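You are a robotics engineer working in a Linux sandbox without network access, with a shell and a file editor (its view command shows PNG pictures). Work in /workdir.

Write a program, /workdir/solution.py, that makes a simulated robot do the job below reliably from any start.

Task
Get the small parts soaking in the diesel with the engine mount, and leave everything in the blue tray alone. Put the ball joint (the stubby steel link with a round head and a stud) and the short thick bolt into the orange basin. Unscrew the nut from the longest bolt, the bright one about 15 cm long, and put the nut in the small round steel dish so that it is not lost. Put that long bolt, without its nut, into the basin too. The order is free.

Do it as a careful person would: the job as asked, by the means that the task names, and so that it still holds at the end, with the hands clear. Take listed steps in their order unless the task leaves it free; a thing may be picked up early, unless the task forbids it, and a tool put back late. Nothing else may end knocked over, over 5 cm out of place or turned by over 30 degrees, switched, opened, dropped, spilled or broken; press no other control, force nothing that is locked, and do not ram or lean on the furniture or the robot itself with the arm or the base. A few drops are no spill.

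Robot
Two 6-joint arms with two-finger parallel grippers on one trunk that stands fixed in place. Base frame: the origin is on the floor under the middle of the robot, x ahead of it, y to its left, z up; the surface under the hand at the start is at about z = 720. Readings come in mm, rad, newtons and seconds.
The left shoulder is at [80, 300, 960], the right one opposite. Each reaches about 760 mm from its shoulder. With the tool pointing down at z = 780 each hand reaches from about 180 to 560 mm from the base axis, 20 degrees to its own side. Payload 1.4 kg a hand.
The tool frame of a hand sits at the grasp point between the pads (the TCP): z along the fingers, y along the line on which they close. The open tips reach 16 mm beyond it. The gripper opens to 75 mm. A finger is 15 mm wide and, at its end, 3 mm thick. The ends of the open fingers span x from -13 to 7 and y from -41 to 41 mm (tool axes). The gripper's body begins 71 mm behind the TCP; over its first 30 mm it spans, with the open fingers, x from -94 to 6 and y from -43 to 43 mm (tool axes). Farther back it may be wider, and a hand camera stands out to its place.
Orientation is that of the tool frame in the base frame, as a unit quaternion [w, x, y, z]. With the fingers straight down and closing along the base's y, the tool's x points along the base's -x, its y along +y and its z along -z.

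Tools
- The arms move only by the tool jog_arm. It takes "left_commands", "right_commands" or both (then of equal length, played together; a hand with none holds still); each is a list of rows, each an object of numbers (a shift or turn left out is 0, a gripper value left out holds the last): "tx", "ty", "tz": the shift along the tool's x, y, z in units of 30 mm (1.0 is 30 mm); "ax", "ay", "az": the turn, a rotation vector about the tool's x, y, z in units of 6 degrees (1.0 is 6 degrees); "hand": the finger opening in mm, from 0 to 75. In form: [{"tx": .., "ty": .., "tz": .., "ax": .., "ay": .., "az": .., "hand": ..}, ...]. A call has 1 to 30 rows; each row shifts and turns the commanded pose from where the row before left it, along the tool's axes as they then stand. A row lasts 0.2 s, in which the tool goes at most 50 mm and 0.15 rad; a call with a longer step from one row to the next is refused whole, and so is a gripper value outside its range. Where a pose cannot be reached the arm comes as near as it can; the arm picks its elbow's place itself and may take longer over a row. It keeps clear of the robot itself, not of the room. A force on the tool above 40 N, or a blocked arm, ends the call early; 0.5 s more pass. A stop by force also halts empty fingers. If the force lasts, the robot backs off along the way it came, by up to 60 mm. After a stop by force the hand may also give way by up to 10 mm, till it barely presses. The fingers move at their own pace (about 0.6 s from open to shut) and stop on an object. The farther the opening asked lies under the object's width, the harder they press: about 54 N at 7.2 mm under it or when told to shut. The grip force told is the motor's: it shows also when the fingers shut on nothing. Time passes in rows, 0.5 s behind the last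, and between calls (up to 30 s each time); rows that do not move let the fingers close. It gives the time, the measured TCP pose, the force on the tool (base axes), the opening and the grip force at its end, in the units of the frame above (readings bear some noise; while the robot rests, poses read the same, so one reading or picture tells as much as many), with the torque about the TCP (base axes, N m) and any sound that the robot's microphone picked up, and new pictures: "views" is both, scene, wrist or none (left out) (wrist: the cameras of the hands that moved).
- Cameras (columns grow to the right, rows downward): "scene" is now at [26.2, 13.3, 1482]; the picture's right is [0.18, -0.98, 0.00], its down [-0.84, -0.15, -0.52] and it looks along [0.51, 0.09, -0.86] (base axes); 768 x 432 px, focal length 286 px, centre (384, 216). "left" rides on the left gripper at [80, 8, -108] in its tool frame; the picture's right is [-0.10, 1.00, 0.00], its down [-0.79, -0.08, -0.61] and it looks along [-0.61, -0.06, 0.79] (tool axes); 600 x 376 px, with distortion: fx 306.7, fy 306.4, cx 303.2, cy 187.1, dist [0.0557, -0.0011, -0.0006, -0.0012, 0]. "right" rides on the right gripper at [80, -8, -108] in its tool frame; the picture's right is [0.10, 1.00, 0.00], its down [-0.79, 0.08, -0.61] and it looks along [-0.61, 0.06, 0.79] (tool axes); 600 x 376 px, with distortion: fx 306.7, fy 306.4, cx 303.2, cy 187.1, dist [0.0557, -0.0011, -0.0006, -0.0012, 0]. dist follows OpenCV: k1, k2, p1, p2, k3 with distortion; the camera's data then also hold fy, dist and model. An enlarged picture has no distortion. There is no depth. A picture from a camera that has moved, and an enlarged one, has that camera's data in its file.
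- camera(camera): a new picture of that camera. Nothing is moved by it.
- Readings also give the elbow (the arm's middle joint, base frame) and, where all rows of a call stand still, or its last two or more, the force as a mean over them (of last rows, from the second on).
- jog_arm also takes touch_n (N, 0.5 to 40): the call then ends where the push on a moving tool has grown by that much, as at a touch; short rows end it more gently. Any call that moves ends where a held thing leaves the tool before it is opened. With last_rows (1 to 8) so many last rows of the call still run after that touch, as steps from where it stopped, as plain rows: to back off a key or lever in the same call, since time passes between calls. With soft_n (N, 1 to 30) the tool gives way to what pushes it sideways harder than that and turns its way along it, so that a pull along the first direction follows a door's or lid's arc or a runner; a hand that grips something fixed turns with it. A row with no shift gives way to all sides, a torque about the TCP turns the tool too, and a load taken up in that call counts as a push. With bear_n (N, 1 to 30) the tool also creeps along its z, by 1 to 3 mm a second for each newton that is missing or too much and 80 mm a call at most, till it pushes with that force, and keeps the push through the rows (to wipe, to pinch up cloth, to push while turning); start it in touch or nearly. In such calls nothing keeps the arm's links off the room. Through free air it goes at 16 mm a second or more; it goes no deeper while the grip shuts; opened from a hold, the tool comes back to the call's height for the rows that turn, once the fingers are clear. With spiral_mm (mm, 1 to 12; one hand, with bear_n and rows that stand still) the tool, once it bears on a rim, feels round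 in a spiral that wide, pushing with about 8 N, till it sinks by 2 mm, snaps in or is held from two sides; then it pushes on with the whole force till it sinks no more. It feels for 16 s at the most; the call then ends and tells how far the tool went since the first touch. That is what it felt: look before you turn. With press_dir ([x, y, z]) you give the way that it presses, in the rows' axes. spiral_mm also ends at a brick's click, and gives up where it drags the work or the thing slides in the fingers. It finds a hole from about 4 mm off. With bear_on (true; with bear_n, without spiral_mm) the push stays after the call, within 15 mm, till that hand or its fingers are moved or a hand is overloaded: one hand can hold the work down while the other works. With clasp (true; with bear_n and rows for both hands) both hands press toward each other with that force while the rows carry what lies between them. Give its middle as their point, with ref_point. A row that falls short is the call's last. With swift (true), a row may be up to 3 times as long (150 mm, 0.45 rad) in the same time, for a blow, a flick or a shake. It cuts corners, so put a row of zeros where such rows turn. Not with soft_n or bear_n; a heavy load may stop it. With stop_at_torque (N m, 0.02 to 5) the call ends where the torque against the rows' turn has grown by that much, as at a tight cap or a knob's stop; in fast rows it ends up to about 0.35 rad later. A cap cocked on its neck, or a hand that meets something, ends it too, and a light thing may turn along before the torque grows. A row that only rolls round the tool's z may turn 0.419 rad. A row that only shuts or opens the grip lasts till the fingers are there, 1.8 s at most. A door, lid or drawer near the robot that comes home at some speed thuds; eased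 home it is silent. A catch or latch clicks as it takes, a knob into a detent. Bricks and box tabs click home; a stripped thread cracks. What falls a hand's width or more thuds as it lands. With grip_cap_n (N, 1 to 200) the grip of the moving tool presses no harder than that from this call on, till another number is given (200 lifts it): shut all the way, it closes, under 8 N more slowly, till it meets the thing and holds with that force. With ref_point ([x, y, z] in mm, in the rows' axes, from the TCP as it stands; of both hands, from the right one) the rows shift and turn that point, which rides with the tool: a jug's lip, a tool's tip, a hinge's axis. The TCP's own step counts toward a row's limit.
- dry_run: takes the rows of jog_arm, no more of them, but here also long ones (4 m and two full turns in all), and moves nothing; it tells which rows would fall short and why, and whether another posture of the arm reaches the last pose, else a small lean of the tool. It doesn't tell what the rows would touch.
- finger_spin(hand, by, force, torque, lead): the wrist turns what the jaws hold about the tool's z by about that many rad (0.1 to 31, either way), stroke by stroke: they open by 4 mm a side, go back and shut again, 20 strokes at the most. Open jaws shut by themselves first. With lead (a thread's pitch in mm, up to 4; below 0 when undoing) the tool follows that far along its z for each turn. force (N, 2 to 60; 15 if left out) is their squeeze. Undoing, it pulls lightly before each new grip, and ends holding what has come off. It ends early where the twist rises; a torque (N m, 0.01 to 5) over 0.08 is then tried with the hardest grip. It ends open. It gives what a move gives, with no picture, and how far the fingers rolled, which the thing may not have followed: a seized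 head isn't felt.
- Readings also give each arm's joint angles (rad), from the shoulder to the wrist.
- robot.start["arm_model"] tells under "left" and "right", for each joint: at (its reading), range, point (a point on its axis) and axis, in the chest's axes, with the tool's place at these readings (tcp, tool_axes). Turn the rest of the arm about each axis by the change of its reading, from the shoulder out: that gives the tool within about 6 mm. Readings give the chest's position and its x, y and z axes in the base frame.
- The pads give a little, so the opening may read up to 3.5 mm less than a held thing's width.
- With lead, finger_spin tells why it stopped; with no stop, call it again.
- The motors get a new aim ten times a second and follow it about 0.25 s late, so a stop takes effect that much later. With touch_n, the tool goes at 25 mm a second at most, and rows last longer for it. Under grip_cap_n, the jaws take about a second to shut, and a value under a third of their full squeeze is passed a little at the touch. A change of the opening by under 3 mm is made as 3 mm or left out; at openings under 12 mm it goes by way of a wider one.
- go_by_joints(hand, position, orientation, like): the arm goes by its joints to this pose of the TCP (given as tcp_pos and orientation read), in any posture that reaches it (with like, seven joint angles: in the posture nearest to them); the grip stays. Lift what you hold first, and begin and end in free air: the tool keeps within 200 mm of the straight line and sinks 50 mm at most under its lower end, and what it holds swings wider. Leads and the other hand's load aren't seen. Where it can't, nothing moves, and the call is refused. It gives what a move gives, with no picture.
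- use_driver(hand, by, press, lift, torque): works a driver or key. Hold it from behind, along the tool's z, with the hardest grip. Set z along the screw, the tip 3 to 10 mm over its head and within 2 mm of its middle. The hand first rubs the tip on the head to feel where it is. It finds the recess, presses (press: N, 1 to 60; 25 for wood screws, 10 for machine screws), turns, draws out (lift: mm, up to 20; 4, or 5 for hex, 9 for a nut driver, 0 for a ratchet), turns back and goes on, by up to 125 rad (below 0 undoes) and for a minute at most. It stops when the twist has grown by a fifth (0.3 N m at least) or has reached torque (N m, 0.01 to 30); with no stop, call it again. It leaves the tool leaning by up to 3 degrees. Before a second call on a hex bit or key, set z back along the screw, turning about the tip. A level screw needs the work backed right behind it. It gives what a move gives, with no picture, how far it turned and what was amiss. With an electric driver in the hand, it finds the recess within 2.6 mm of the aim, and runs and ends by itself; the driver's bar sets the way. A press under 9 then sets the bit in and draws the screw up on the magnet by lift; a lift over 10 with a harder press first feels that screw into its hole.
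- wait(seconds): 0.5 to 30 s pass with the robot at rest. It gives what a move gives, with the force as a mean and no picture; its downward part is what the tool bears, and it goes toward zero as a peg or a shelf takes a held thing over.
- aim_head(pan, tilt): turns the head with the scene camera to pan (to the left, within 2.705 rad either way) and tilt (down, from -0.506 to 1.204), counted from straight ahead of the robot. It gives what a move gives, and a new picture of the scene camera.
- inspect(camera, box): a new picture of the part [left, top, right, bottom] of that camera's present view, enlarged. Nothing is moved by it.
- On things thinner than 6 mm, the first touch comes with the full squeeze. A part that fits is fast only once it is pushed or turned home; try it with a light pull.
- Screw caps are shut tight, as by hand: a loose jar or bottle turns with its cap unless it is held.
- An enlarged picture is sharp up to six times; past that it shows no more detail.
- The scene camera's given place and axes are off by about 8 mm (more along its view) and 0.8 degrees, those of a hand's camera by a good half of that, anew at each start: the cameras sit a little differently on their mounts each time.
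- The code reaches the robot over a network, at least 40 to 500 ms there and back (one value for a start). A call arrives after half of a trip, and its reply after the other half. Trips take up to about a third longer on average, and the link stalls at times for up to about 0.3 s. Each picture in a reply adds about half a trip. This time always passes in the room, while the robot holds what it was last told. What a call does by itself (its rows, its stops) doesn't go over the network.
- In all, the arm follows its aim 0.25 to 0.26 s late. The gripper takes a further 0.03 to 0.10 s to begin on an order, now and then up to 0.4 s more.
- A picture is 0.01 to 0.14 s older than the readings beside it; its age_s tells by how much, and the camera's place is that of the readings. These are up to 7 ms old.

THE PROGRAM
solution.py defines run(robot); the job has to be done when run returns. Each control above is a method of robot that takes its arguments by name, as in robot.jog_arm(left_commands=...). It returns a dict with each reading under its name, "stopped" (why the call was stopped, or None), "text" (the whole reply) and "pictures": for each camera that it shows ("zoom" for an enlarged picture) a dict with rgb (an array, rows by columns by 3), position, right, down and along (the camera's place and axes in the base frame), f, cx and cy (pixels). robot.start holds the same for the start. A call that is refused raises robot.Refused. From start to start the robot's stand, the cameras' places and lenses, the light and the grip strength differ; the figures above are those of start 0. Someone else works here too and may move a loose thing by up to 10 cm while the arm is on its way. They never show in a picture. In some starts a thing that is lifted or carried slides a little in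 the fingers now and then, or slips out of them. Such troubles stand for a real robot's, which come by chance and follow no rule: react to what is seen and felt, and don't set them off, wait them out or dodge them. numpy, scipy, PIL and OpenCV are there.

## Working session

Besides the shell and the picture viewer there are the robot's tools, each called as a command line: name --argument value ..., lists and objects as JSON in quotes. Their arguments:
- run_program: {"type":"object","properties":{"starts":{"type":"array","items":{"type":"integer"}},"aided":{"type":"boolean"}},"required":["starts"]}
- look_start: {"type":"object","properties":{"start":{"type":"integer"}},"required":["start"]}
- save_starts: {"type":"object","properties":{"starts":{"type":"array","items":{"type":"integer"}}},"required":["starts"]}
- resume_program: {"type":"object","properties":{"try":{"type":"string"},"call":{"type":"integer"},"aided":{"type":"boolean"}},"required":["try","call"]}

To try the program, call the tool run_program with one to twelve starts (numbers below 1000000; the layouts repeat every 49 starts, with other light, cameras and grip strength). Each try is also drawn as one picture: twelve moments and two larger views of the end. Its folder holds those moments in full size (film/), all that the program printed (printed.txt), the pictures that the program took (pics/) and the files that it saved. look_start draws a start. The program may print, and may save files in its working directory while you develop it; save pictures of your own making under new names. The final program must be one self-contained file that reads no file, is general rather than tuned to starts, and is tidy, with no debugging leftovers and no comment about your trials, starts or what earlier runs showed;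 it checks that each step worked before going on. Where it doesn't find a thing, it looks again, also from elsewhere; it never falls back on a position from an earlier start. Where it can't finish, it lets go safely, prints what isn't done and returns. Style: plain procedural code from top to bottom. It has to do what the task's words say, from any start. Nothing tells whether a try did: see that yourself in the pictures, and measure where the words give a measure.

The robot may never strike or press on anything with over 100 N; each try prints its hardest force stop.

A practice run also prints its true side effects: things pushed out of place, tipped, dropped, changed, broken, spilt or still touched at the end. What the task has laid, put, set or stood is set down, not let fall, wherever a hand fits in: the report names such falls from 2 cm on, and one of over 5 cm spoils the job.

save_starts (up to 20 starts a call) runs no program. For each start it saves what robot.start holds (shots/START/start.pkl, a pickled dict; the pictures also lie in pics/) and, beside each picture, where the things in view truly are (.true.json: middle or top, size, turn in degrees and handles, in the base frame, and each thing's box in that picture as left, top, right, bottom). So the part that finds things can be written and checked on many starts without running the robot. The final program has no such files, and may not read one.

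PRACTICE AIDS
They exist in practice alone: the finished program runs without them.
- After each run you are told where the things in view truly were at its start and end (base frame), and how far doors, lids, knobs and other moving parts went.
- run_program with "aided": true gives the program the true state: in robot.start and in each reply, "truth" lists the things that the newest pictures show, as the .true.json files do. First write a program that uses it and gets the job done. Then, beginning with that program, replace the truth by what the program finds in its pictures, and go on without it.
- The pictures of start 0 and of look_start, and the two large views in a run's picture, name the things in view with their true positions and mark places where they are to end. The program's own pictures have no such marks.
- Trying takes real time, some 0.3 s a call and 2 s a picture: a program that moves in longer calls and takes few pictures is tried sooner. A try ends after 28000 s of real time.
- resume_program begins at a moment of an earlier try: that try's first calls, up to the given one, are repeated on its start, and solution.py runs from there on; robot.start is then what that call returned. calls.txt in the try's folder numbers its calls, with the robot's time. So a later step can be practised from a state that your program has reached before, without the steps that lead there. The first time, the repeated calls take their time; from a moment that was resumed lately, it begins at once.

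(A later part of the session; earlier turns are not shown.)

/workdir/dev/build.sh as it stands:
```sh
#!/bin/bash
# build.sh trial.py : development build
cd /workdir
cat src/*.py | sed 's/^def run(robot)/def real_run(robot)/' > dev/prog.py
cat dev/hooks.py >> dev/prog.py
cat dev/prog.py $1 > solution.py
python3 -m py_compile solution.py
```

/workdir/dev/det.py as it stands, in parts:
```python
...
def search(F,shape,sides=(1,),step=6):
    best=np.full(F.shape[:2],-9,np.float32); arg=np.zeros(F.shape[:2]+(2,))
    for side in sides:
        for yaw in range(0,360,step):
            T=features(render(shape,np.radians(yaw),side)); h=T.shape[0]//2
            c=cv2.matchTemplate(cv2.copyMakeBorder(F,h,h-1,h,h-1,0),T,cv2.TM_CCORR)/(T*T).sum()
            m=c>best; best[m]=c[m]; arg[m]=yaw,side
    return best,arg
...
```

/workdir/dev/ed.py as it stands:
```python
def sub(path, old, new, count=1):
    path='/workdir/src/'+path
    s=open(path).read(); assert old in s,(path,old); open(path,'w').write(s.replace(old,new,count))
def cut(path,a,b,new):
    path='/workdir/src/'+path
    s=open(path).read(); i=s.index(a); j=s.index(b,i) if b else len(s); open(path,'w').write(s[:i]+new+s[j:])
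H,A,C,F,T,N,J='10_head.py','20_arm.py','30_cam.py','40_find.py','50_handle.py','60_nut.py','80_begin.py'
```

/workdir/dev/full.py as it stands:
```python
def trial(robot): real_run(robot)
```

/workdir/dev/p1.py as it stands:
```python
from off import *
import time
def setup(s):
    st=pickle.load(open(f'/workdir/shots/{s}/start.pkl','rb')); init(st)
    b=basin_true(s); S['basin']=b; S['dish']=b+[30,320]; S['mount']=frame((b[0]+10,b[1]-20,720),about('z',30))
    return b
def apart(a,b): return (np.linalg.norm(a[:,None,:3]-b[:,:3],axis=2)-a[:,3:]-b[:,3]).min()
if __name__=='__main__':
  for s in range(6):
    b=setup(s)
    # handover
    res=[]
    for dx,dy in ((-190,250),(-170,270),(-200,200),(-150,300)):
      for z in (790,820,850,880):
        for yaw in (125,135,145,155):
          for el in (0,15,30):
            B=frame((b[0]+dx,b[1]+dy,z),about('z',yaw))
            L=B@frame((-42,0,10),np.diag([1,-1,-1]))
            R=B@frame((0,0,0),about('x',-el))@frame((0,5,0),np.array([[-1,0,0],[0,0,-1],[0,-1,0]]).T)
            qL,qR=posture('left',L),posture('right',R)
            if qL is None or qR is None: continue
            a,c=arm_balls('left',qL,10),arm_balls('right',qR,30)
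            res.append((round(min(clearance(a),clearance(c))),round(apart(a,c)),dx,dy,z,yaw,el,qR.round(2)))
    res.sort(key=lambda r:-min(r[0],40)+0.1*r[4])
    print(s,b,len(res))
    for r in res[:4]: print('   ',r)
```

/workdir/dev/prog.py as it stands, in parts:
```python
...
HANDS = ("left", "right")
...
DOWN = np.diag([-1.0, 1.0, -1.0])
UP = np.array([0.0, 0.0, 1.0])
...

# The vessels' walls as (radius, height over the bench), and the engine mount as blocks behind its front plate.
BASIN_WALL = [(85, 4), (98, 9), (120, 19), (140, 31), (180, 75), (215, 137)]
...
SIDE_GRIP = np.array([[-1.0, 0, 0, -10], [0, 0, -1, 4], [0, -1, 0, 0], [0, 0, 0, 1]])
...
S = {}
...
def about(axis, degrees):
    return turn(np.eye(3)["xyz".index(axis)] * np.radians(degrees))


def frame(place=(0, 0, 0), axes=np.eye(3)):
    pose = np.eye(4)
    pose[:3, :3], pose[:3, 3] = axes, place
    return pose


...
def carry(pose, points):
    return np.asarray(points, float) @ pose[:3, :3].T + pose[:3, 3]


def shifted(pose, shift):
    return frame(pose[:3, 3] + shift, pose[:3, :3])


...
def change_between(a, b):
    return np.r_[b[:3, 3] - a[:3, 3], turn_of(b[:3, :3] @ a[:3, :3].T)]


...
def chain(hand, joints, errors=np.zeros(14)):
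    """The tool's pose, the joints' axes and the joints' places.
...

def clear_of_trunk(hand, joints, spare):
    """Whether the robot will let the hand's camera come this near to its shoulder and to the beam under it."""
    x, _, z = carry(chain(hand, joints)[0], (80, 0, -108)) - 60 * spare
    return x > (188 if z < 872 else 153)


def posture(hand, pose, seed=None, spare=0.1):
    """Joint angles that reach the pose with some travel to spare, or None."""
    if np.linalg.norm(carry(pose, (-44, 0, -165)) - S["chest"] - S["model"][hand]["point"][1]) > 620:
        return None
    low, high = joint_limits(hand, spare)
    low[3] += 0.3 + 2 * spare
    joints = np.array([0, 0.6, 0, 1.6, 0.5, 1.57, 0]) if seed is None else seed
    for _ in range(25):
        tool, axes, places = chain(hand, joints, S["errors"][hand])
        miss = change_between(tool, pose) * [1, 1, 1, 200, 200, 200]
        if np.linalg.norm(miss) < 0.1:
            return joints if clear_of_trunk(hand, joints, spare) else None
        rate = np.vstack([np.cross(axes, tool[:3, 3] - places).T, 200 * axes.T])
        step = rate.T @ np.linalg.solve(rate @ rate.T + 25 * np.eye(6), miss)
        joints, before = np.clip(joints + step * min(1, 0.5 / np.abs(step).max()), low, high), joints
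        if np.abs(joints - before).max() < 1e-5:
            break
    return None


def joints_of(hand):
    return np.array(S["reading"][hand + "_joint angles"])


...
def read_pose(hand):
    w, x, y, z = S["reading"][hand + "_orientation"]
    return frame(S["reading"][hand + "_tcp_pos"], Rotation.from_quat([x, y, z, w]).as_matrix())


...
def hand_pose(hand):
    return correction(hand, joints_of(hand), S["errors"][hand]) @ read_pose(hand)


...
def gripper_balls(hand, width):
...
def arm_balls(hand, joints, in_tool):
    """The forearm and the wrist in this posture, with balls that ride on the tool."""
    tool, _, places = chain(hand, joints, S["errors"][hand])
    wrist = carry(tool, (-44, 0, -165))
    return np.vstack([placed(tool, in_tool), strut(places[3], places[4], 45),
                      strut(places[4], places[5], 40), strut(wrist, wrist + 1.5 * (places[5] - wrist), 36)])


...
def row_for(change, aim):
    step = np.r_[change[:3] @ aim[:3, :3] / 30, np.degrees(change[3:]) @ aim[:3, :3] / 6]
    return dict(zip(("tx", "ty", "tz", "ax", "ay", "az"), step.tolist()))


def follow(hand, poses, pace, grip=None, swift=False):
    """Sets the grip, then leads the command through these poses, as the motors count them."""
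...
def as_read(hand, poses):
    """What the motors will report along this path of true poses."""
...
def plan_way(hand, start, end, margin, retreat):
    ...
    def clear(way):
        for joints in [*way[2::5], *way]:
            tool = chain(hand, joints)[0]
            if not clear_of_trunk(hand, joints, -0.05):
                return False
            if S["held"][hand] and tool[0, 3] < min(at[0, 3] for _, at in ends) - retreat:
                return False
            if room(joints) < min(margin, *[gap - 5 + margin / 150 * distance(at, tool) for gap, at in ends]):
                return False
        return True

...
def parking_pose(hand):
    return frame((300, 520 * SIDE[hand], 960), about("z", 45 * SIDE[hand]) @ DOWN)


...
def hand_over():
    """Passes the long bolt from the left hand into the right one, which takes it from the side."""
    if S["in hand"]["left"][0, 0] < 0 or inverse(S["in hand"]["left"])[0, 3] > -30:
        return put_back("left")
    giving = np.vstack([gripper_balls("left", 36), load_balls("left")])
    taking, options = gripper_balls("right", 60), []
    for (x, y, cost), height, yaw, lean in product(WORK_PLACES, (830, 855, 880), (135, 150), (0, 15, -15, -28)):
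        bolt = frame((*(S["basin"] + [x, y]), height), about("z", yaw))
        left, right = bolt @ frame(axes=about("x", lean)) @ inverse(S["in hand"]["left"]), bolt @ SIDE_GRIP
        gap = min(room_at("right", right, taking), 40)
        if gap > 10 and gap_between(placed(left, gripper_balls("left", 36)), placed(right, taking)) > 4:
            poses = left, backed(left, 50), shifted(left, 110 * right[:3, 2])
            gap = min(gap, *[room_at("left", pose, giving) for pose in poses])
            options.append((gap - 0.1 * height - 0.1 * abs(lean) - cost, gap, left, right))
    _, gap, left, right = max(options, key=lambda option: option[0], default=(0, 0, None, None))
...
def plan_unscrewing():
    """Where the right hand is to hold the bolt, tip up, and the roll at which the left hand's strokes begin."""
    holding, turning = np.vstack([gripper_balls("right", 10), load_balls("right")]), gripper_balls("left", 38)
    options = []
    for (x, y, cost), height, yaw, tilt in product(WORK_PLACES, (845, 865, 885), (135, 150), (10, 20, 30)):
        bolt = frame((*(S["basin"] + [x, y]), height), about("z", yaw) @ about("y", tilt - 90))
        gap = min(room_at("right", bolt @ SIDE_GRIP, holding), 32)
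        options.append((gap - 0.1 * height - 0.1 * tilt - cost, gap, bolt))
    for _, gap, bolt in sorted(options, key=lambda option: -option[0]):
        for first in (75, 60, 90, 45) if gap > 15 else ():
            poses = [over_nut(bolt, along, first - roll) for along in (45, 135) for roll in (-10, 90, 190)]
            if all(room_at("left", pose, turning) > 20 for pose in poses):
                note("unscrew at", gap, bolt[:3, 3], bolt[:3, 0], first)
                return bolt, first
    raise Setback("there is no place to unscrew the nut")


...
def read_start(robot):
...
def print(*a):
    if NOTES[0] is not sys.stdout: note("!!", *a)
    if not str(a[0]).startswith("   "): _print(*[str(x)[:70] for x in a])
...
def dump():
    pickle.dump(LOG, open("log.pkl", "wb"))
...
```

View /workdir/runs/024_start14/film.png

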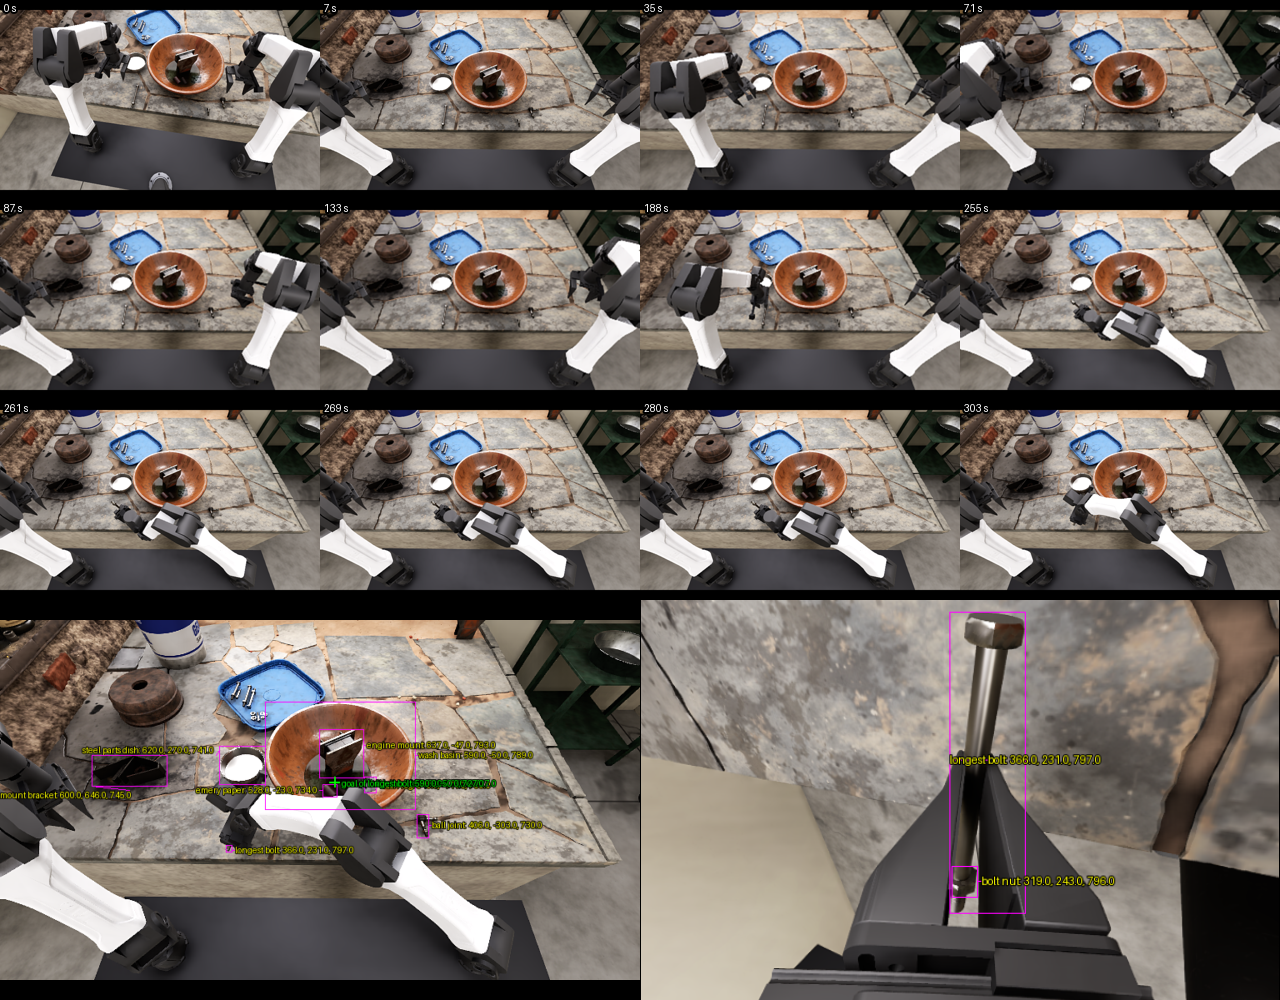

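```bash
cd /workdir; for s in 18 20 21 22 23 25 27; do echo == $s; grep -B1 ASTRAY runs/024_start$s/notes.txt | grep -v "truth\|^--" | sed 's/  */ /g' | cut -c1-210 | head -9; done; grep "STOPPED" runs/024_start14/notes.txt | cut -c1-170 | tail -8
```

```text
== 18
[177] travel right 45 51 top 1032.51
[193] ASTRAY right [ 56.44 -24.04 -142.47 -0. -0.04 -0.11] [ 1.29 0.76 0. 1.79 -1.03 1.98 -1.54] [0.1, -1.1, 1.7] right hand would fall short: row 1 (row 1: the arm would meet the robot's body; short by 78.0 mm
[195] ASTRAY right [ 23.2 -2.97 -45.79 0.01 -0.02 -0.04] [ 1.25 0.96 0. 1.79 -1.24 1.99 -1.57] [-1.1, -4.1, 3.3] right hand would fall short: row 1 (row 1: the arm would meet the robot's body; short by 51.0 mm 
[196] ASTRAY right [ 26.82 -5.58 -57.08 0.01 -0.02 -0.05] [ 1.25 0.96 0. 1.79 -1.24 1.99 -1.57] [-2.6, -3.7, 3.3] right hand would fall short: row 1 (row 1: the arm would meet the robot's body; short by 63.0 mm
[197] ASTRAY right [ 26.74 -5.58 -57.08 0.01 -0.02 -0.05] [ 1.25 0.96 0. 1.79 -1.24 1.99 -1.57] [-2.4, -3.3, 2.5] right hand would fall short: row 1 (row 1: the arm would meet the robot's body; short by 63.0 mm
[198] ASTRAY right [ 26.65 -5.58 -57.18 0.01 -0.02 -0.05] [ 1.25 0.96 0. 1.79 -1.24 1.99 -1.57] [-1.0, -3.1, 3.0] right hand would fall short: row 1 (row 1: the arm would meet the robot's body; short by 63.0 mm
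[205] ASTRAY right [ 29.78 -7.26 -74.26 -0.01 -0.01 -0.05] [ 1.25 0.97 0. 1.78 -1.26 2. -1.57] [-2.1, -3.3, 2.5] right hand would fall short: row 1 (row 1: the arm would meet the robot's body; short by 80.0 mm 
[215] ASTRAY right [ 26.98 -37.99 -33.74 0.98 0.96 0.03] [ 1.25 0.98 0. 1.78 -1.24 1.99 -1.56] [-0.5, -2.3, 2.1] every row is in reach
[218] ASTRAY right [ 30.21 -38.7 -79.49 1.01 0.95 0.02] [ 1.14 0.75 0. 1.97 -1.2 1.93 -0.4 ] [0.9, 4.1, 0.8] every row is in reach
== 20
[246] ASTRAY right [ 2.73 3.07 28.18 0.06 -0.02 -0. ] [ 1.08 1.07 0. 1.67 -1.07 1.85 -0.15] [2.8, 6.5, -1.0] every row is in reach
[248] ASTRAY right [ 1.11 2.67 29.03 0.06 -0.03 -0.01] [ 1.08 1.04 0. 1.68 -1.09 1.85 -0.14] [2.5, 4.8, -4.5] every row is in reach
[250] ASTRAY right [ 1.19 2.73 29.35 0.06 -0.03 -0.01] [ 1.08 1.03 0. 1.69 -1.1 1.85 -0.14] [3.1, 4.3, -4.4] every row is in reach
== 21
[150] ASTRAY left [ 9.79 -0.2 20.69 -0. -0.04 -0.01] [0.14 1.19 0. 0.93 1.04 1.54 0.21] [0.8, -0.7, -2.9] every row is in reach
[156] ASTRAY left [ 6.58 3.81 21.52 0.02 -0.04 -0.01] [ 0.11 1. 0. 0.87 0.97 1.9 -0.65] [-1.5, -0.8, -3.1] every row is in reach
[157] ASTRAY left [ 4.39 2.99 21.69 0.02 -0.04 -0.01] [ 0.11 0.98 0. 0.85 0.96 1.92 -0.68] [6.5, -0.8, -1.4] every row is in reach
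[158] ASTRAY left [ 4.07 3.28 21.58 0.02 -0.04 -0.01] [ 0.11 0.97 0. 0.86 0.96 1.92 -0.68] [6.5, -0.9, -1.4] every row is in reach
[204] ASTRAY right [ 4.98 2.62 20.35 0.06 -0.04 0.01] [ 0.86 1.17 0. 1.36 -0.89 1.41 -0.17] [-4.4, -3.8, 2.4] every row is in reach
[206] ASTRAY right [ 3.95 1.63 20.85 0.05 -0.03 0. ] [ 0.85 1.18 0. 1.34 -0.94 1.39 -0.16] [-4.5, -3.6, 1.4] every row is in reach
[207] ASTRAY right [ 3.23 0.94 22.45 0.05 -0.04 0. ] [ 0.86 1.18 0. 1.34 -0.94 1.4 -0.16] [-1.2, -1.4, -0.7] every row is in reach
[208] ASTRAY right [ 2.67 0.58 24.06 0.05 -0.03 0. ] [ 0.86 1.18 0. 1.34 -0.95 1.4 -0.17] [2.7, 1.5, -2.4] every row is in reach
[210] ASTRAY right [ 3.9 1.77 30.4 0.06 -0.04 0. ] [ 0.86 1.18 0. 1.36 -0.95 1.4 -0.16] [-3.2, -2.7, -0.2] every row is in reach
== 22
[160] ASTRAY left [ 2.69 3.05 19.77 0.01 -0.03 -0.01] [ 0.24 0.89 0. 1.03 1.02 2. -0.64] [2.6, -0.9, -3.0] every row is in reach
[205] ASTRAY right [ 4.88 2.19 20.22 0.05 -0.03 -0. ] [ 0.86 0.99 0. 1.8 -1.21 1.38 -0.09] [-2.4, -0.8, 0.5] every row is in reach
[206] ASTRAY right [ 5.13 1.98 21.94 0.05 -0.03 -0. ] [ 0.86 0.99 0. 1.8 -1.21 1.38 -0.09] [1.9, 1.7, -3.2] every row is in reach
[208] ASTRAY right [ 4.82 2.24 23.83 0.05 -0.03 -0. ] [ 0.86 0.99 0. 1.8 -1.21 1.38 -0.09] [0.5, -0.6, -2.3] every row is in reach
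== 23
[176] ASTRAY left [ 3.29 0.03 20.31 0.02 -0.04 -0.01] [ 0.05 0.99 0. 0.84 1.21 1.72 -0.67] [0.1, 1.1, -2.6] every row is in reach
[177] ASTRAY left [ 3.6 0.51 20.93 0.02 -0.04 -0.01] [ 0.06 0.96 0. 0.83 1.22 1.73 -0.68] [2.7, 0.4, -2.6] every row is in reach
[178] ASTRAY left [ 3.78 0.51 21.04 0.02 -0.04 -0.01] [ 0.06 0.96 0. 0.83 1.23 1.74 -0.68] [0.1, 0.2, -2.8] every row is in reach
[220] ASTRAY right [ 3.81 1.38 19.76 0.05 -0.02 0. ] [ 1.02 1.08 0. 1.58 -1.11 1.78 -0.22] [-0.9, -0.7, -0.9] every row is in reach
[222] ASTRAY right [ 3.81 2.14 22.28 0.05 -0.03 0. ] [ 1.02 1.08 0. 1.58 -1.11 1.78 -0.22] [-0.9, -1.3, -1.3] every row is in reach
[675] ASTRAY right [ -7.16 -5.85 -18.31 -0.02 0.04 0. ] [0.45 1.22 0. 1.06 0.37 2.44 1.83] [-4.4, -2.0, 5.5] every row is in reach
[679] ASTRAY right [ 7.59 10.12 30.46 0.03 -0.07 0.01] [0.47 1.1 0. 1.06 0.63 2.44 1.87] [0.1, -0.9, -2.4] every row is in reach
== 25
[179] ASTRAY left [ 4.33 2.37 19.69 0.02 -0.03 -0.01] [-0.02 0.87 0. 1.04 1.04 1.75 -0.83] [1.1, -0.2, -3.0] every row is in reach
[180] ASTRAY left [ 4.59 3.5 21.07 0.02 -0.04 -0.01] [-0.02 0.85 0. 1.03 1.05 1.76 -0.85] [-0.5, -0.1, -3.5] every row is in reach
[221] ASTRAY right [ 5.33 3.05 20.72 0.06 -0.02 0. ] [ 1.08 1.22 0. 1.27 -0.88 1.88 -0.17] [-3.5, -4.9, 1.1] every row is in reach
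[222] ASTRAY right [ 5.88 2.89 24.97 0.06 -0.02 0. ] [ 1.08 1.22 0. 1.26 -0.91 1.88 -0.17] [-1.6, -2.2, -0.6] every row is in reach
[223] ASTRAY right [ 5.54 2.45 29.02 0.07 -0.02 -0. ] [ 1.07 1.22 0. 1.26 -0.91 1.87 -0.16] [-0.8, -1.9, -0.7] every row is in reach
[225] ASTRAY right [ 5.32 2.12 32.1 0.07 -0.03 -0. ] [ 1.07 1.22 0. 1.26 -0.91 1.87 -0.16] [1.0, 3.2, -2.7] every row is in reach
[226] ASTRAY right [ 4.82 2.28 35.07 0.07 -0.03 -0. ] [ 1.07 1.22 0. 1.26 -0.91 1.87 -0.16] [0.8, 2.2, -4.1] every row is in reach
[670] ASTRAY right [ -4.84 -5.33 -20.69 -0. 0.03 -0. ] [0.48 1.3 0. 0.74 0.64 2.22 1.41] [-4.8, -1.7, 2.5] every row is in reach
[671] ASTRAY right [ -9.41 -8.83 -26.53 -0.01 0.05 -0. ] [0.48 1.3 0. 0.74 0.64 2.22 1.41] [-2.1, -0.2, 2.8] every row is in reach
== 27
[214] ASTRAY right [ 2.17 4.97 31.71 0.06 -0.04 -0. ] [ 0.85 1.16 0. 1.43 -0.98 1.35 -0.14] [7.1, 7.2, -0.5] every row is in reach
[216] ASTRAY right [ 2.51 5.02 35.34 0.06 -0.05 -0. ] [ 0.85 1.14 0. 1.44 -1.03 1.35 -0.13] [-0.4, 1.0, -3.4] every row is in reach
[218] ASTRAY right [ 2.2 5.81 37.77 0.07 -0.06 -0.01] [ 0.85 1.14 0. 1.44 -1.03 1.35 -0.13] [0.8, 1.0, -3.3] every row is in reach
[219] ASTRAY right [ 1.93 5.68 37.11 0.07 -0.05 -0.01] [ 0.85 1.13 0. 1.44 -1.03 1.35 -0.14] [1.2, 0.8, -2.4] every row is in reach
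[625] ASTRAY right [ -3.59 -6.78 -19.57 -0.06 0.04 0.01] [ 0.37 0.93 0. 1.22 0.42 1.49 -1.68] [-3.0, -1.5, 0.1] every row is in reach
[264] !!    STOPPED jog_arm stopped in row 2 (right hand): the arm was blocked (hand on something outside); the commanded pose is now the measured one
[266] !!    STOPPED jog_arm stopped in row 2 (right hand): the arm was blocked (hand on something outside); the commanded pose is now the measured one
[269] !!    STOPPED jog_arm stopped in row 2 (right hand): the arm was blocked (hand on something outside); the commanded pose is now the measured one
[272] !!    STOPPED jog_arm stopped in row 2 (right hand): the arm was blocked (hand on something outside); the commanded pose is now the measured one
[275] !!    STOPPED jog_arm stopped in row 2 (right hand): the arm was blocked (hand on something outside); the commanded pose is now the measured one
[277] !!    STOPPED jog_arm stopped in row 2 (right hand): the arm was blocked (hand on something outside); the commanded pose is now the measured one
[280] !!    STOPPED jog_arm stopped in row 2 (right hand): the arm was blocked (hand on something outside); the commanded pose is now the measured one
[300] !!    STOPPED jog_arm stopped in row 2 (right hand): the arm was blocked; the commanded pose is now the measured one
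```

```bash
cd /workdir; cat > dev/t9.py <<'E'
def trial(robot):
    read_start(robot)
    rng, out, t0 = np.random.default_rng(int(abs(read_pose("right")[0, 3]) * 10)), [], time.time()
    follow("left", as_read("left", [shifted(hand_pose("left"), 70 * UP), parking_pose("left")]), 45)
    hand = "right"
    globals()["clear_of_trunk"] = lambda *a: True
    while len(out) < 330 and time.time() - t0 < 500:
        bolt = frame((rng.uniform(280, 420), rng.uniform(0, 300), rng.uniform(760, 900)), about("z", rng.uniform(110, 170)) @ about("y", rng.uniform(-90, 20)) @ about("x", rng.uniform(-50, 10)))
        p = bolt @ SIDE_GRIP
        if len(out) % 3 == 0:
            p = frame((rng.uniform(230, 370), rng.uniform(-400, 200), rng.uniform(730, 900)),
                  about("y", -rng.uniform(0, 80)) @ about("x", rng.uniform(-40, 40)) @ about("z", rng.uniform(-130, 130)) @ DOWN)
        q = posture(hand, p, spare=0.03)
        if q is None: continue
        via = posture(hand, shifted(p, (60, 0, 130)), q, spare=0.03)
        if via is None: continue
        way = np.vstack([np.linspace(joints_of(hand), via, 9)[1:], np.linspace(via, q, 23)[1:]])
        rows, aim = [], S["aim"][hand]
        for j in way:
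            rows.append(row_for(change_between(aim, chain(hand, j)[0]), aim)); aim = chain(hand, j)[0]
        r = robot.dry_run(**{hand + "_commands": rows})
        out.append((hand, way, r["text"]))
    pickle.dump((out, S["model"], S["chest"]), open("reach.pkl", "wb"))
E
dev/build.sh dev/t9.py
```

```text
(no output)
```

run_program --starts '[14,5]' --aided true

```text
start 14: the program ran to its end; ended at 99 s after 331 calls; force stops 0; side effects: none; picture: runs/025_start14/film.png
truly, at the start (base frame, mm): ball joint middle [406.0, -303.0, 730.0], turned -90.0 degrees; wash basin middle [590.0, -50.0, 789.0], turned -90.0 degrees; thick short bolt middle [339.0, -220.0, 727.0], turned -90.0 degrees; longest bolt middle [377.0, 220.0, 728.0], turned -90.0 degrees; ball stud middle [429.0, -334.0, 732.0], turned to -0.0 degrees (shut 0.0, open 22.0); steel parts dish middle [620.0, 270.0, 741.0], turned -90.0 degrees; wash rag middle [549.0, -141.0, 733.0], its own corners [[520.0, -169.0, 750.0], [582.0, -170.0, 740.0], [579.0, -111.0, 724.0], [518.0, -110.0, 729.0]], 96% lying open; emery paper middle [528.0, -23.0, 734.0], its own corners [[520.0, -52.0, 724.0], [559.0, -20.0, 724.0], [533.0, 7.0, 724.0], [495.0, -26.0, 730.0]], 83% lying open; engine mount middle [637.0, -47.0, 793.0], turned 120.0 degrees; stud nut middle [630.0, -10.0, 832.0], turned 120.0 degrees; mount bracket middle [600.0, 646.0, 745.0], turned -90.0 degrees
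truly, at the end (base frame, mm): ball joint middle [406.0, -303.0, 730.0], turned -90.0 degrees; wash basin middle [590.0, -50.0, 789.0], turned -90.0 degrees; thick short bolt middle [339.0, -220.0, 727.0], turned -90.0 degrees; longest bolt middle [377.0, 220.0, 728.0], turned -90.0 degrees; ball stud middle [429.0, -334.0, 732.0], turned to -0.0 degrees (shut 0.0, open 22.0); wash rag middle [549.0, -141.0, 733.0], its own corners [[520.0, -169.0, 750.0], [582.0, -170.0, 740.0], [579.0, -111.0, 724.0], [518.0, -110.0, 729.0]], 96% lying open; emery paper middle [528.0, -23.0, 734.0], its own corners [[520.0, -52.0, 724.0], [559.0, -20.0, 724.0], [533.0, 7.0, 724.0], [495.0, -26.0, 730.0]], 83% lying open; engine mount middle [637.0, -47.0, 793.0], turned 120.0 degrees; stud nut middle [630.0, -10.0, 832.0], turned 120.0 degrees; mount bracket middle [600.0, 646.0, 745.0], turned -90.0 degrees
truly, parts that move: ball stud turns from 0 (shut) to 22 (open) degrees: -0 at the start, -0 to -0 on the way, -0 at the end
real 233 cpu 15 MB 103

start 5: the program ran to its end; ended at 111 s after 331 calls; force stops 0; side effects: none; picture: runs/025_start5/film.png
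truly, at the start (base frame, mm): ball joint middle [456.0, -303.0, 730.0], turned -90.0 degrees; wash basin middle [640.0, -50.0, 789.0], turned -90.0 degrees; thick short bolt middle [389.0, -220.0, 727.0], turned -90.0 degrees; longest bolt middle [427.0, 220.0, 728.0], turned -90.0 degrees; ball stud middle [479.0, -334.0, 732.0], turned to -0.0 degrees (shut 0.0, open 22.0); bolt nut middle [378.0, 220.0, 728.0], turned -90.0 degrees; wash rag middle [599.0, -141.0, 733.0], its own corners [[570.0, -169.0, 750.0], [632.0, -170.0, 740.0], [629.0, -111.0, 724.0], [568.0, -110.0, 729.0]], 96% lying open; steel parts dish middle [670.0, 270.0, 741.0], turned -90.0 degrees; emery paper middle [578.0, -23.0, 734.0], its own corners [[570.0, -52.0, 724.0], [609.0, -20.0, 724.0], [583.0, 7.0, 724.0], [545.0, -26.0, 730.0]], 83% lying open; engine mount middle [687.0, -47.0, 793.0], turned 120.0 degrees; stud nut middle [680.0, -10.0, 832.0], turned 120.0 degrees; mount bracket middle [650.0, 646.0, 745.0], turned -90.0 degrees
truly, at the end (base frame, mm): ball joint middle [456.0, -303.0, 730.0], turned -90.0 degrees; wash basin middle [640.0, -50.0, 789.0], turned -90.0 degrees; thick short bolt middle [389.0, -220.0, 727.0], turned -90.0 degrees; longest bolt middle [427.0, 220.0, 728.0], turned -90.0 degrees; ball stud middle [479.0, -334.0, 732.0], turned to -0.0 degrees (shut 0.0, open 22.0); wash rag middle [599.0, -141.0, 733.0], its own corners [[570.0, -169.0, 750.0], [632.0, -170.0, 740.0], [629.0, -111.0, 724.0], [568.0, -110.0, 729.0]], 96% lying open; emery paper middle [578.0, -23.0, 734.0], its own corners [[570.0, -52.0, 724.0], [609.0, -20.0, 724.0], [583.0, 7.0, 724.0], [545.0, -26.0, 730.0]], 83% lying open; engine mount middle [687.0, -47.0, 793.0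], turned 120.0 degrees; bolt nut middle [378.0, 220.0, 728.0], turned -90.0 degrees; stud nut middle [680.0, -10.0, 832.0], turned 120.0 degrees; mount bracket middle [650.0, 646.0, 745.0], turned -90.0 degrees
truly, parts that move: ball stud turns from 0 (shut) to 22 (open) degrees: -0 at the start, -0 to -0 on the way, -0 at the end
real 258 cpu 16 MB 103
```

```bash
cd /workdir; cat > dev/r3.py <<'E'
import sys; sys.path.insert(0,'dev')
import pickle, re, numpy as np
from prog import *
from builtins import print
import collections
S['errors']={h:np.zeros(14) for h in HANDS}
data=[]; why=collections.Counter()
for run in (23,25):
  for s in (14,5):
    out,S['model'],S['chest']=pickle.load(open('runs/%03d_start%d/reach.pkl'%(run,s),'rb'))
    for hand,way,text in out:
        m=re.search(r"short: row (\d+)",text); w=re.search(r"\(row \d+: ([^;]*);",text)
        first=int(m.group(1))-1 if m else 99
        if w: why[w.group(1)]+=1
        for i,j in enumerate(way[:first+1]):
            if i==first and 'body' not in w.group(1): continue
            if i<8: continue
            data.append((i==first,arm_balls(hand,j,gripper_balls(hand,75)),j,hand))
print(why,len(data))
pickle.dump(data,open('/tmp/reach.pkl','wb'))
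def gap(balls,X=150,Z=830):
    d=np.hypot(np.maximum(balls[:,0]-X,0),np.maximum(balls[:,2]-Z,0))-balls[:,3]
    return d.min(),d.argmin()
G=np.array([(b,*gap(balls)) for b,balls,_,_ in data])
bad=G[G[:,0]==1]; ok=G[G[:,0]==0]
print('bad',np.percentile(bad[:,1],[0,5,25,50,75,90,95,100]))
print('ok',np.percentile(ok[:,1],[0,0.1,0.5,1,2]))
n=len(gripper_balls('right',75)); print(n)
for k in sorted(set(bad[:,2])):
    o=ok[ok[:,2]==k][:,1]
    print(int(k),gripper_balls('right',75)[int(k)] if k<n else '',np.sort(bad[bad[:,2]==k][:,1]).round()[::-1][:14],'ok min',o.min().round() if len(o) else None)
E
python3 dev/r3.py
```

```text
Counter({"the arm would meet the robot's body": 344}) 23715
bad [-22.     0.86  11.75  21.27  25.56  27.85  29.58 117.56]
ok [-22.    -1.26   9.15  14.15  20.56]
85
10 [ -44.    0. -110.   36.] [17.] ok min 24.0
11 [ -44.     0.  -137.5   36. ] [18.] ok min 23.0
12 [ -44.    0. -165.   36.] [26. 23. 21. 21. 20. 20. 20. 18. 15. 14. -7.] ok min -2.0
22 [  88.   -8. -118.   22.] [116.  97.  21.  20.  19.  19.  18.  17.  16.  16.  16.  16.  15.  15.] ok min -22.0
23 [ 3.  39.5 12.   3.5] [89.] ok min 57.0
25 [ 0.43 43.5  -9.14  6.5 ] [90.] ok min 61.0
29 [ -4.71  51.5  -51.43  12.5 ] [20.] ok min 26.0
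30 [ -6.   53.5 -62.   14. ] [22.] ok min 28.0
39 [-64.33  51.94 -53.78  12.83] [23.] ok min 29.0
46 [-66.   53.5 -62.   14. ] [22.] ok min 28.0
47 [-78.   53.5 -62.   14. ] [28. 24. 22. 20. 14. 14. 14.  9.  9.] ok min 12.0
54 [  3.  -39.5  12.    3.5] [118.  81.] ok min 65.0
57 [ -0.86 -45.5  -19.71   8.  ] [70.] ok min 84.0
59 [ -3.43 -49.5  -40.86  11.  ] [56.] ok min 55.0
78 [-78.  -53.5 -62.   14. ] [13. -3.] ok min 2.0
86  [15.] ok min 20.0
87  [  4. -10. -11. -11.] ok min -6.0
88  [-5. -6. -8.] ok min -5.0
89  [ 2.  2. -1.] ok min 1.0
90  [14. 12. 12. 11. 11. 11. 11. 10.  9.  9.  7.  6.  6.  6.] ok min 6.0
91  [31. 30. 30. 30. 30. 30. 30. 30. 30. 30. 29. 29. 29. 29.] ok min 15.0
```

```bash
cd /workdir; python3 - <<'E'
import sys; sys.path.insert(0,'dev')
from ed import *
cut(A,'def clear_of_trunk','def posture','''def clear_of_trunk(hand, joints, spare):
    """Whether the robot will let the camera, the gripper and the wrist come this near to its shoulders and their beam."""
    tool, _, places = chain(hand, joints)
    points = carry(tool, [(80, 0, -108), (-78, 45, -62), (-78, -45, -62), (-44, 0, -165)])
    points = np.vstack([points, 1.5 * places[5] - 0.5 * points[3]])
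    gaps = np.linalg.norm(np.maximum(points[:, ::2] - BEAM_EDGE, 0), axis=1) - [41, 42, 42, 62, 68]
    return min(gaps.min(), points[0, 0] - BEAM_EDGE[0]) > 80 * spare


''')
sub(H,'''# The vessels' walls''','''# The upper front edge (x, z) of the beam that bears the shoulders.
BEAM_EDGE = np.array([150, 830])

# The vessels' walls''')
sub(A,'clear_of_trunk(hand, joints, -0.05)','clear_of_trunk(hand, joints, 0)')
sub(N,'(830, 855, 880), (135, 150), (0, 15, -15, -28)','(830, 855, 880, 905), (135, 150, 165), (0, 15, -15, -28)')
sub(N,'(845, 865, 885), (135, 150), (10, 20, 30)','(845, 865, 885, 905), (135, 150, 165), (10, 20, 30)')
E
dev/build.sh dev/full.py; python3 - <<'E'
import sys; sys.path.insert(0,'/workdir/dev')
from prog import *
from builtins import print
data=pickle.load(open('/tmp/reach.pkl','rb')); _,S['model'],S['chest']=pickle.load(open('/workdir/runs/025_start5/reach.pkl','rb'))
for sp in (0,0.03,0.1):
    c=Counter((b,clear_of_trunk(h,j,sp)) for b,_,j,h in data); print(sp,c)
E
time python3 dev/fake.py 0 2 1 2>&1 | grep -v "grasp \[\|gripped\|at release\|feel" | cut -c1-200
```

```text
0 Counter({(False, np.True_): 23031, (False, np.False_): 348, (True, np.True_): 236, (True, np.False_): 100})
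0.03 Counter({(False, np.True_): 22952, (False, np.False_): 427, (True, np.True_): 221, (True, np.False_): 115})
0.1 Counter({(False, np.True_): 22710, (False, np.False_): 669, (True, np.True_): 197, (True, np.False_): 139})
----- 0 [ 590. -100.]
grasp left long bolt merit 18.64 gap 18.64 z [ 0.  0. -1.] y [0. 1. 0.] grip [-45.    0.    8.5]
handover 37.68 [396.24 220.1  830.  ] [0.71 0.71 0.  ] [ 0.  0. -1.]
   load long bolt from edge 79 79 top 834
travel right 45 48 top 1036.93
passed 8.4 [ 0.01  0.02 -0.01]
unscrew at 32 [392. 190. 865.] [-0.12  0.12  0.98] 75
   load long bolt from edge 95 94 top 865
0 [-0.77  0.05  0.04] [14.    0.04  0.02] 16.5 8.4 [-10.    -0.01   4.04]
off after 1
release left nut gap 15 middle [620.  220.  745.6] axis [-0.93  0.13 -0.34] z [ 0.34 -0.05 -0.94] away [-0.34  0.05  0.94]
   load nut from edge 80 79 top 1013
release right bare bolt gap 14.38 middle [ 568.92 -132.17  740.74] axis [-0.5   0.87 -0.03] z [ 0.31  0.14 -0.94] away [-0.31 -0.14  0.94]
   load bare bolt from edge 97 94 top 1035
grasp right short bolt merit 16.4 gap 20 z [ 0.41  0.   -0.91] y [0. 1. 0.] grip [ 7.92  0.   11.06]
release right short bolt gap 15 middle [ 598.82 -189.96  739.45] axis [-0.48  0.84 -0.26] z [ 0.58 -0.38 -0.72] away [-0.58  0.38  0.72]
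   load short bolt from edge 32 28 top 920
grasp right ball joint merit 18.2 gap 20 z [ 0.21  0.   -0.98] y [0. 1. 0.] grip [41.47  0.    6.9 ]
release right ball joint gap 15 middle [ 555.77 -159.39  749.27] axis [ 0.48 -0.84  0.26] z [ 0.31  0.14 -0.94] away [-0.31 -0.14  0.94]
   load ball joint from edge 130 120 top 943
58.121418952941895
----- 2 [590. -50.]
grasp left long bolt merit 18.63 gap 18.63 z [ 0.  0. -1.] y [0. 1. 0.] grip [-45.    0.    8.5]
handover 37.66 [396.24 270.1  830.  ] [0.71 0.71 0.  ] [ 0.  0. -1.]
   load long bolt from edge 79 79 top 834
travel right 45 50 top 1064.02
passed 8.4 [ 0.04  0.08 -0.03]
unscrew at 32 [392. 240. 865.] [-0.12  0.12  0.98] 60
   load long bolt from edge 95 94 top 865
0 [-0.65 -0.01  0.06] [14.01 -0.05  0.04] 16.5 8.4 [-10.    -0.02   4.04]
off after 1
release left nut gap 15 middle [620.  270.  745.6] axis [-0.94  0.05 -0.34] z [ 0.34 -0.02 -0.94] away [-0.34  0.02  0.94]
   load nut from edge 80 79 top 1013
release right bare bolt gap 14.39 middle [568.92 -82.17 740.75] axis [-0.5   0.87 -0.03] z [ 0.31  0.14 -0.94] away [-0.31 -0.14  0.94]
   load bare bolt from edge 97 94 top 1035
grasp right short bolt merit 16.4 gap 20 z [ 0.41  0.   -0.91] y [0. 1. 0.] grip [ 7.92  0.   11.06]
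release right short bolt gap 15 middle [ 598.82 -139.96  739.45] axis [-0.48  0.84 -0.26] z [ 0.58 -0.38 -0.72] away [-0.58  0.38  0.72]
   load short bolt from edge 35 35 top 925
grasp right ball joint merit 18.2 gap 20 z [ 0.21  0.   -0.98] y [0. 1. 0.] grip [41.47  0.    6.9 ]
release right ball joint gap 15 middle [ 555.77 -109.39  743.66] axis [ 0.68 -0.68  0.26] z [ 0.04 -0.04 -1.  ] away [-0.04  0.04  1.  ]
   load ball joint from edge 131 127 top 929
54.79695653915405
----- 1 [640.   0.]
grasp left long bolt merit 18.63 gap 18.63 z [ 0.  0. -1.] y [0. 1. 0.] grip [-45.    0.    8.5]
handover 40 [446.24 320.1  880.  ] [0.71 0.71 0.  ] [ 0.18  0.18 -0.97]
   load long bolt from edge 79 79 top 883
travel right 45 46 top 1020.49
passed 8.4 [ 0.  0. -0.]
unscrew at 32 [442. 290. 865.] [-0.12  0.12  0.98] 45
   load long bolt from edge 97 94 top 951
0 [-0.65  0.08 -0.09] [14.19 -0.15  0.11] 16.5 8.4 [-10.    -0.     3.88]
off after 1
release left nut gap 15 middle [670.   320.   745.29] axis [-0.77 -0.03 -0.64] z [ 0.64  0.02 -0.77] away [-0.64 -0.02  0.77]
   load nut from edge 80 79 top 1013
release right bare bolt gap 14.83 middle [618.92 -32.17 742.38] axis [-0.41  0.91 -0.03] z [ 0.47  0.18 -0.87] away [-0.47 -0.18  0.87]
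   load bare bolt from edge 96 94 top 1035
grasp right short bolt merit 16.4 gap 20 z [ 0.41  0.   -0.91] y [0. 1. 0.] grip [ 7.92  0.   11.06]
release right short bolt gap 15 middle [648.82 -89.96 739.45] axis [-0.48  0.84 -0.26] z [ 0.58 -0.38 -0.72] away [-0.58  0.38  0.72]
   load short bolt from edge 34 31 top 946
grasp right ball joint merit 18.2 gap 20 z [ 0.21  0.   -0.98] y [0. 1. 0.] grip [41.47  0.    6.9 ]
release right ball joint gap 15 middle [605.77 -59.39 749.27] axis [ 0.48 -0.84  0.26] z [ 0.31  0.14 -0.94] away [-0.31 -0.14  0.94]
   load ball joint from edge 130 125 top 934
51.52652335166931
real	2m45.146s
user	2m44.066s
sys	0m1.209s
```

```bash
cd /workdir; python3 - <<'E'
import sys; sys.path.insert(0,'dev')
from ed import *
cut(A,'def clear_of_trunk','def posture','''def clear_of_trunk(hand, joints, spare):
    """Whether the robot will let the camera, the gripper and the forearm come this near to its shoulders and their beam."""
    tool, _, places = chain(hand, joints)
    points = np.vstack([carry(tool, [(80, 0, -108), (-78, 45, -62), (-78, -45, -62), (-44, 0, -165)]),
                        np.linspace(places[4], places[3], 7)[:4]])
    gaps = np.linalg.norm(np.maximum(points[:, ::2] - BEAM_EDGE, 0), axis=1) - [41, 42, 42, 62, 77, 60, 48, 42]
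    return min(gaps.min(), points[0, 0] - BEAM_EDGE[0]) > 80 * spare


''')
E
dev/build.sh dev/full.py; python3 - <<'E'
import sys; sys.path.insert(0,'/workdir/dev')
from prog import *
from builtins import print
data=pickle.load(open('/tmp/reach.pkl','rb')); _,S['model'],S['chest']=pickle.load(open('/workdir/runs/025_start5/reach.pkl','rb'))
for sp in (0,0.03,0.1):
    c=Counter((b,bool(clear_of_trunk(h,j,sp))) for b,_,j,h in data); print(sp,c)
for b,_,j,h in data:
    if b and clear_of_trunk(h,j,0): t,_,p=chain(h,j); print(h,j,t[:3,3],carry(t,(80,0,-108)),p[4])
E
time python3 dev/fake.py 0 2 1 2>&1 | grep -v "grasp \[\|gripped\|at release\|feel\|^release\|^0\|^off" | cut -c1-200
```

```text
0 Counter({(False, True): 22647, (False, False): 732, (True, False): 310, (True, True): 26})
0.03 Counter({(False, True): 22449, (False, False): 930, (True, False): 322, (True, True): 14})
0.1 Counter({(False, True): 21907, (False, False): 1472, (True, False): 334, (True, True): 2})
right [0.64 0.1  0.   2.53 0.24 2.3  0.55] [ 310.38 -232.43  824.8 ] [ 184.62 -196.68  855.97] [ 235.76 -170.24 1039.71]
right [ 0.93  0.05  0.    2.54 -0.08  2.31  0.63] [ 320.87 -106.48  854.44] [ 186.47 -106.69  854.9 ] [ 187.45 -129.83 1048.12]
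right [0.94 0.56 0.   2.15 0.42 2.02 1.76] [280.56 -51.63 744.23] [193.15  28.44 807.57] [246.2  -42.15 986.59]
right [ 0.83  0.46  0.    2.51 -0.27  1.71  1.72] [279.57 -28.65 747.69] [190.2   11.81 839.57] [ 219.85 -123.89  966.08]
right [0.78 0.39 0.   2.35 0.3  1.77 1.59] [263.94 -85.28 756.61] [188.36 -19.14 845.92] [ 253.05 -109.24 1001.13]
right [0.03 0.06 0.   2.68 0.08 1.87 0.53] [ 288.   -321.99  783.16] [ 191.55 -253.72  847.19] [ 245.99 -295.05 1022.03]
right [ 0.59  0.08  0.    2.6  -0.1   1.7   0.65] [ 306.76 -128.32  805.29] [ 183.27 -136.58  857.67] [ 228.53 -186.77 1029.88]
right [ 0.58  0.09  0.    2.64 -0.05  1.75  1.05] [ 295.36 -137.87  794.25] [ 182.41 -106.68  860.06] [ 224.11 -192.83 1022.7 ]
right [ 1.38  0.69  0.    2.01  0.27  2.74 -0.66] [284.14  -5.64 849.31] [190.66 -66.4  924.37] [126.55  39.78 968.53]
right [1.38 0.85 0.   1.34 0.22 2.89 1.02] [310.28 199.27 912.26] [189.8  217.37 855.51] [ 145.51  144.5  1040.71]
right [ 1.14  1.83  0.    0.75 -1.45  1.81 -1.46] [408.71 269.41 812.63] [410.72 149.82 751.34] [249.01 117.03 719.44]
right [1.16 0.55 0.   1.75 0.84 2.49 1.49] [306.97   3.   857.86] [181.49  51.09 860.19] [ 211.67   48.04 1067.79]
right [ 0.71 -0.1   0.    2.74  0.37  2.32  1.78] [ 264.82 -230.01  813.76] [ 189.41 -122.38  841.93] [ 183.49 -192.94 1036.19]
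right [ 0.2  -0.19  0.    2.79  0.37  1.38 -1.63] [ 251.92 -273.01  799.84] [ 260.52 -371.86  890.5 ] [ 204.58 -270.23 1041.11]
right [ 1.27  0.38  0.    2.52 -0.76  2.06 -0.98] [281.7   43.17 851.67] [251.14 -84.02 882.5 ] [129.52 -75.88 982.02]
right [ 1.3   0.37  0.    2.32 -0.48  2.02 -1.47] [286.2   90.59 886.48] [279.62 -22.46 958.86] [ 134.67  -33.98 1012.53]
right [ 1.31  0.48  0.    2.7  -1.31  2.16 -1.03] [273.53  25.03 869.84] [ 236.7  -104.21  868.12] [ 109.08 -114.14  947.98]
right [ 1.3   0.66  0.    1.61  1.04  2.22 -0.68] [267.43  -3.7  873.31] [232.59 -36.27 998.96] [ 167.22   93.51 1054.27]
right [-0.34 -0.1   0.    2.73  0.04  0.89 -0.33] [ 303.86 -285.34  831.47] [ 182.14 -336.19  857.2 ] [ 217.15 -354.92 1039.02]
right [ 1.1   1.83  0.    0.68 -1.34  1.58 -1.68] [409.93 293.23 830.39] [433.09 165.64 795.09] [270.64 118.92 731.37]
right [ 1.08  0.    0.    2.58  0.2   1.94 -0.53] [ 245.53 -120.88  828.9 ] [ 195.7  -213.73  912.32] [ 154.22 -121.51 1049.2 ]
right [0.53 0.12 0.   2.62 0.02 1.99 0.83] [ 308.45 -197.77  788.09] [ 191.51 -152.64  836.56] [ 235.   -196.3  1020.66]
right [ 0.68 -0.24  0.    2.83 -0.1   2.75  0.25] [ 302.93 -295.92  895.96] [ 176.56 -260.08  867.51] [ 165.75 -214.53 1039.22]
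right [ 1.41  0.29  0.    2.46 -0.33  2.58 -0.97] [267.8  -18.03 893.8 ] [ 194.53 -116.36  948.81] [  98.78  -59.69 1009.04]
right [-0.73  0.32  0.    2.73 -0.42  0.5   0.21] [ 323.19 -333.77  824.31] [ 190.24 -331.57  843.87] [ 198.03 -423.43  972.49]
right [1.28 0.55 0.   1.81 0.58 2.09 0.11] [244.01  37.35 828.69] [157.16 -36.71 899.66] [ 168.25   57.67 1053.71]
----- 0 [ 590. -100.]
grasp left long bolt merit 18.64 gap 18.64 z [ 0.  0. -1.] y [0. 1. 0.] grip [-45.    0.    8.5]
handover 40 [396.24 180.1  905.  ] [0.71 0.71 0.  ] [ 0.18  0.18 -0.97]
   load long bolt from edge 76 71 top 905
travel right 45 47 top 1028.24
passed 8.4 [0.01 0.01 0.  ]
unscrew at 32 [392. 190. 865.] [-0.12  0.12  0.98] 75
   load long bolt from edge 94 93 top 978
   load nut from edge 80 79 top 1013
   load bare bolt from edge 97 94 top 1035
grasp right short bolt merit 16.4 gap 20 z [ 0.41  0.   -0.91] y [0. 1. 0.] grip [ 7.92  0.   11.06]
   load short bolt from edge 32 28 top 920
grasp right ball joint merit 18.2 gap 20 z [ 0.21  0.   -0.98] y [0. 1. 0.] grip [41.47  0.    6.9 ]
   load ball joint from edge 130 120 top 943
51.131349086761475
----- 2 [590. -50.]
grasp left long bolt merit 18.63 gap 18.63 z [ 0.  0. -1.] y [0. 1. 0.] grip [-45.    0.    8.5]
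handover 40 [396.24 270.1  880.  ] [0.71 0.71 0.  ] [ 0.  0. -1.]
   load long bolt from edge 79 79 top 883
travel right 45 44 top 1028.28
passed 8.4 [ 0.02  0.03 -0.  ]
unscrew at 32 [392. 240. 865.] [-0.12  0.12  0.98] 60
   load long bolt from edge 98 94 top 942
   load nut from edge 80 79 top 1013
   load bare bolt from edge 97 94 top 1035
grasp right short bolt merit 16.4 gap 20 z [ 0.41  0.   -0.91] y [0. 1. 0.] grip [ 7.92  0.   11.06]
   load short bolt from edge 35 35 top 925
grasp right ball joint merit 18.2 gap 20 z [ 0.21  0.   -0.98] y [0. 1. 0.] grip [41.47  0.    6.9 ]
   load ball joint from edge 131 127 top 929
47.507941484451294
----- 1 [640.   0.]
grasp left long bolt merit 18.63 gap 18.63 z [ 0.  0. -1.] y [0. 1. 0.] grip [-45.    0.    8.5]
handover 40 [446.24 320.1  880.  ] [0.71 0.71 0.  ] [ 0.18  0.18 -0.97]
   load long bolt from edge 79 79 top 883
travel right 45 46 top 1020.49
passed 8.4 [ 0.  0. -0.]
unscrew at 32 [442. 290. 865.] [-0.12  0.12  0.98] 45
   load long bolt from edge 97 94 top 951
   load nut from edge 80 79 top 1013
   load bare bolt from edge 96 94 top 1035
grasp right short bolt merit 16.4 gap 20 z [ 0.41  0.   -0.91] y [0. 1. 0.] grip [ 7.92  0.   11.06]
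   load short bolt from edge 34 31 top 946
grasp right ball joint merit 18.2 gap 20 z [ 0.21  0.   -0.98] y [0. 1. 0.] grip [41.47  0.    6.9 ]
   load ball joint from edge 130 125 top 934
52.08331060409546
real	2m31.441s
user	2m30.559s
sys	0m1.057s
```

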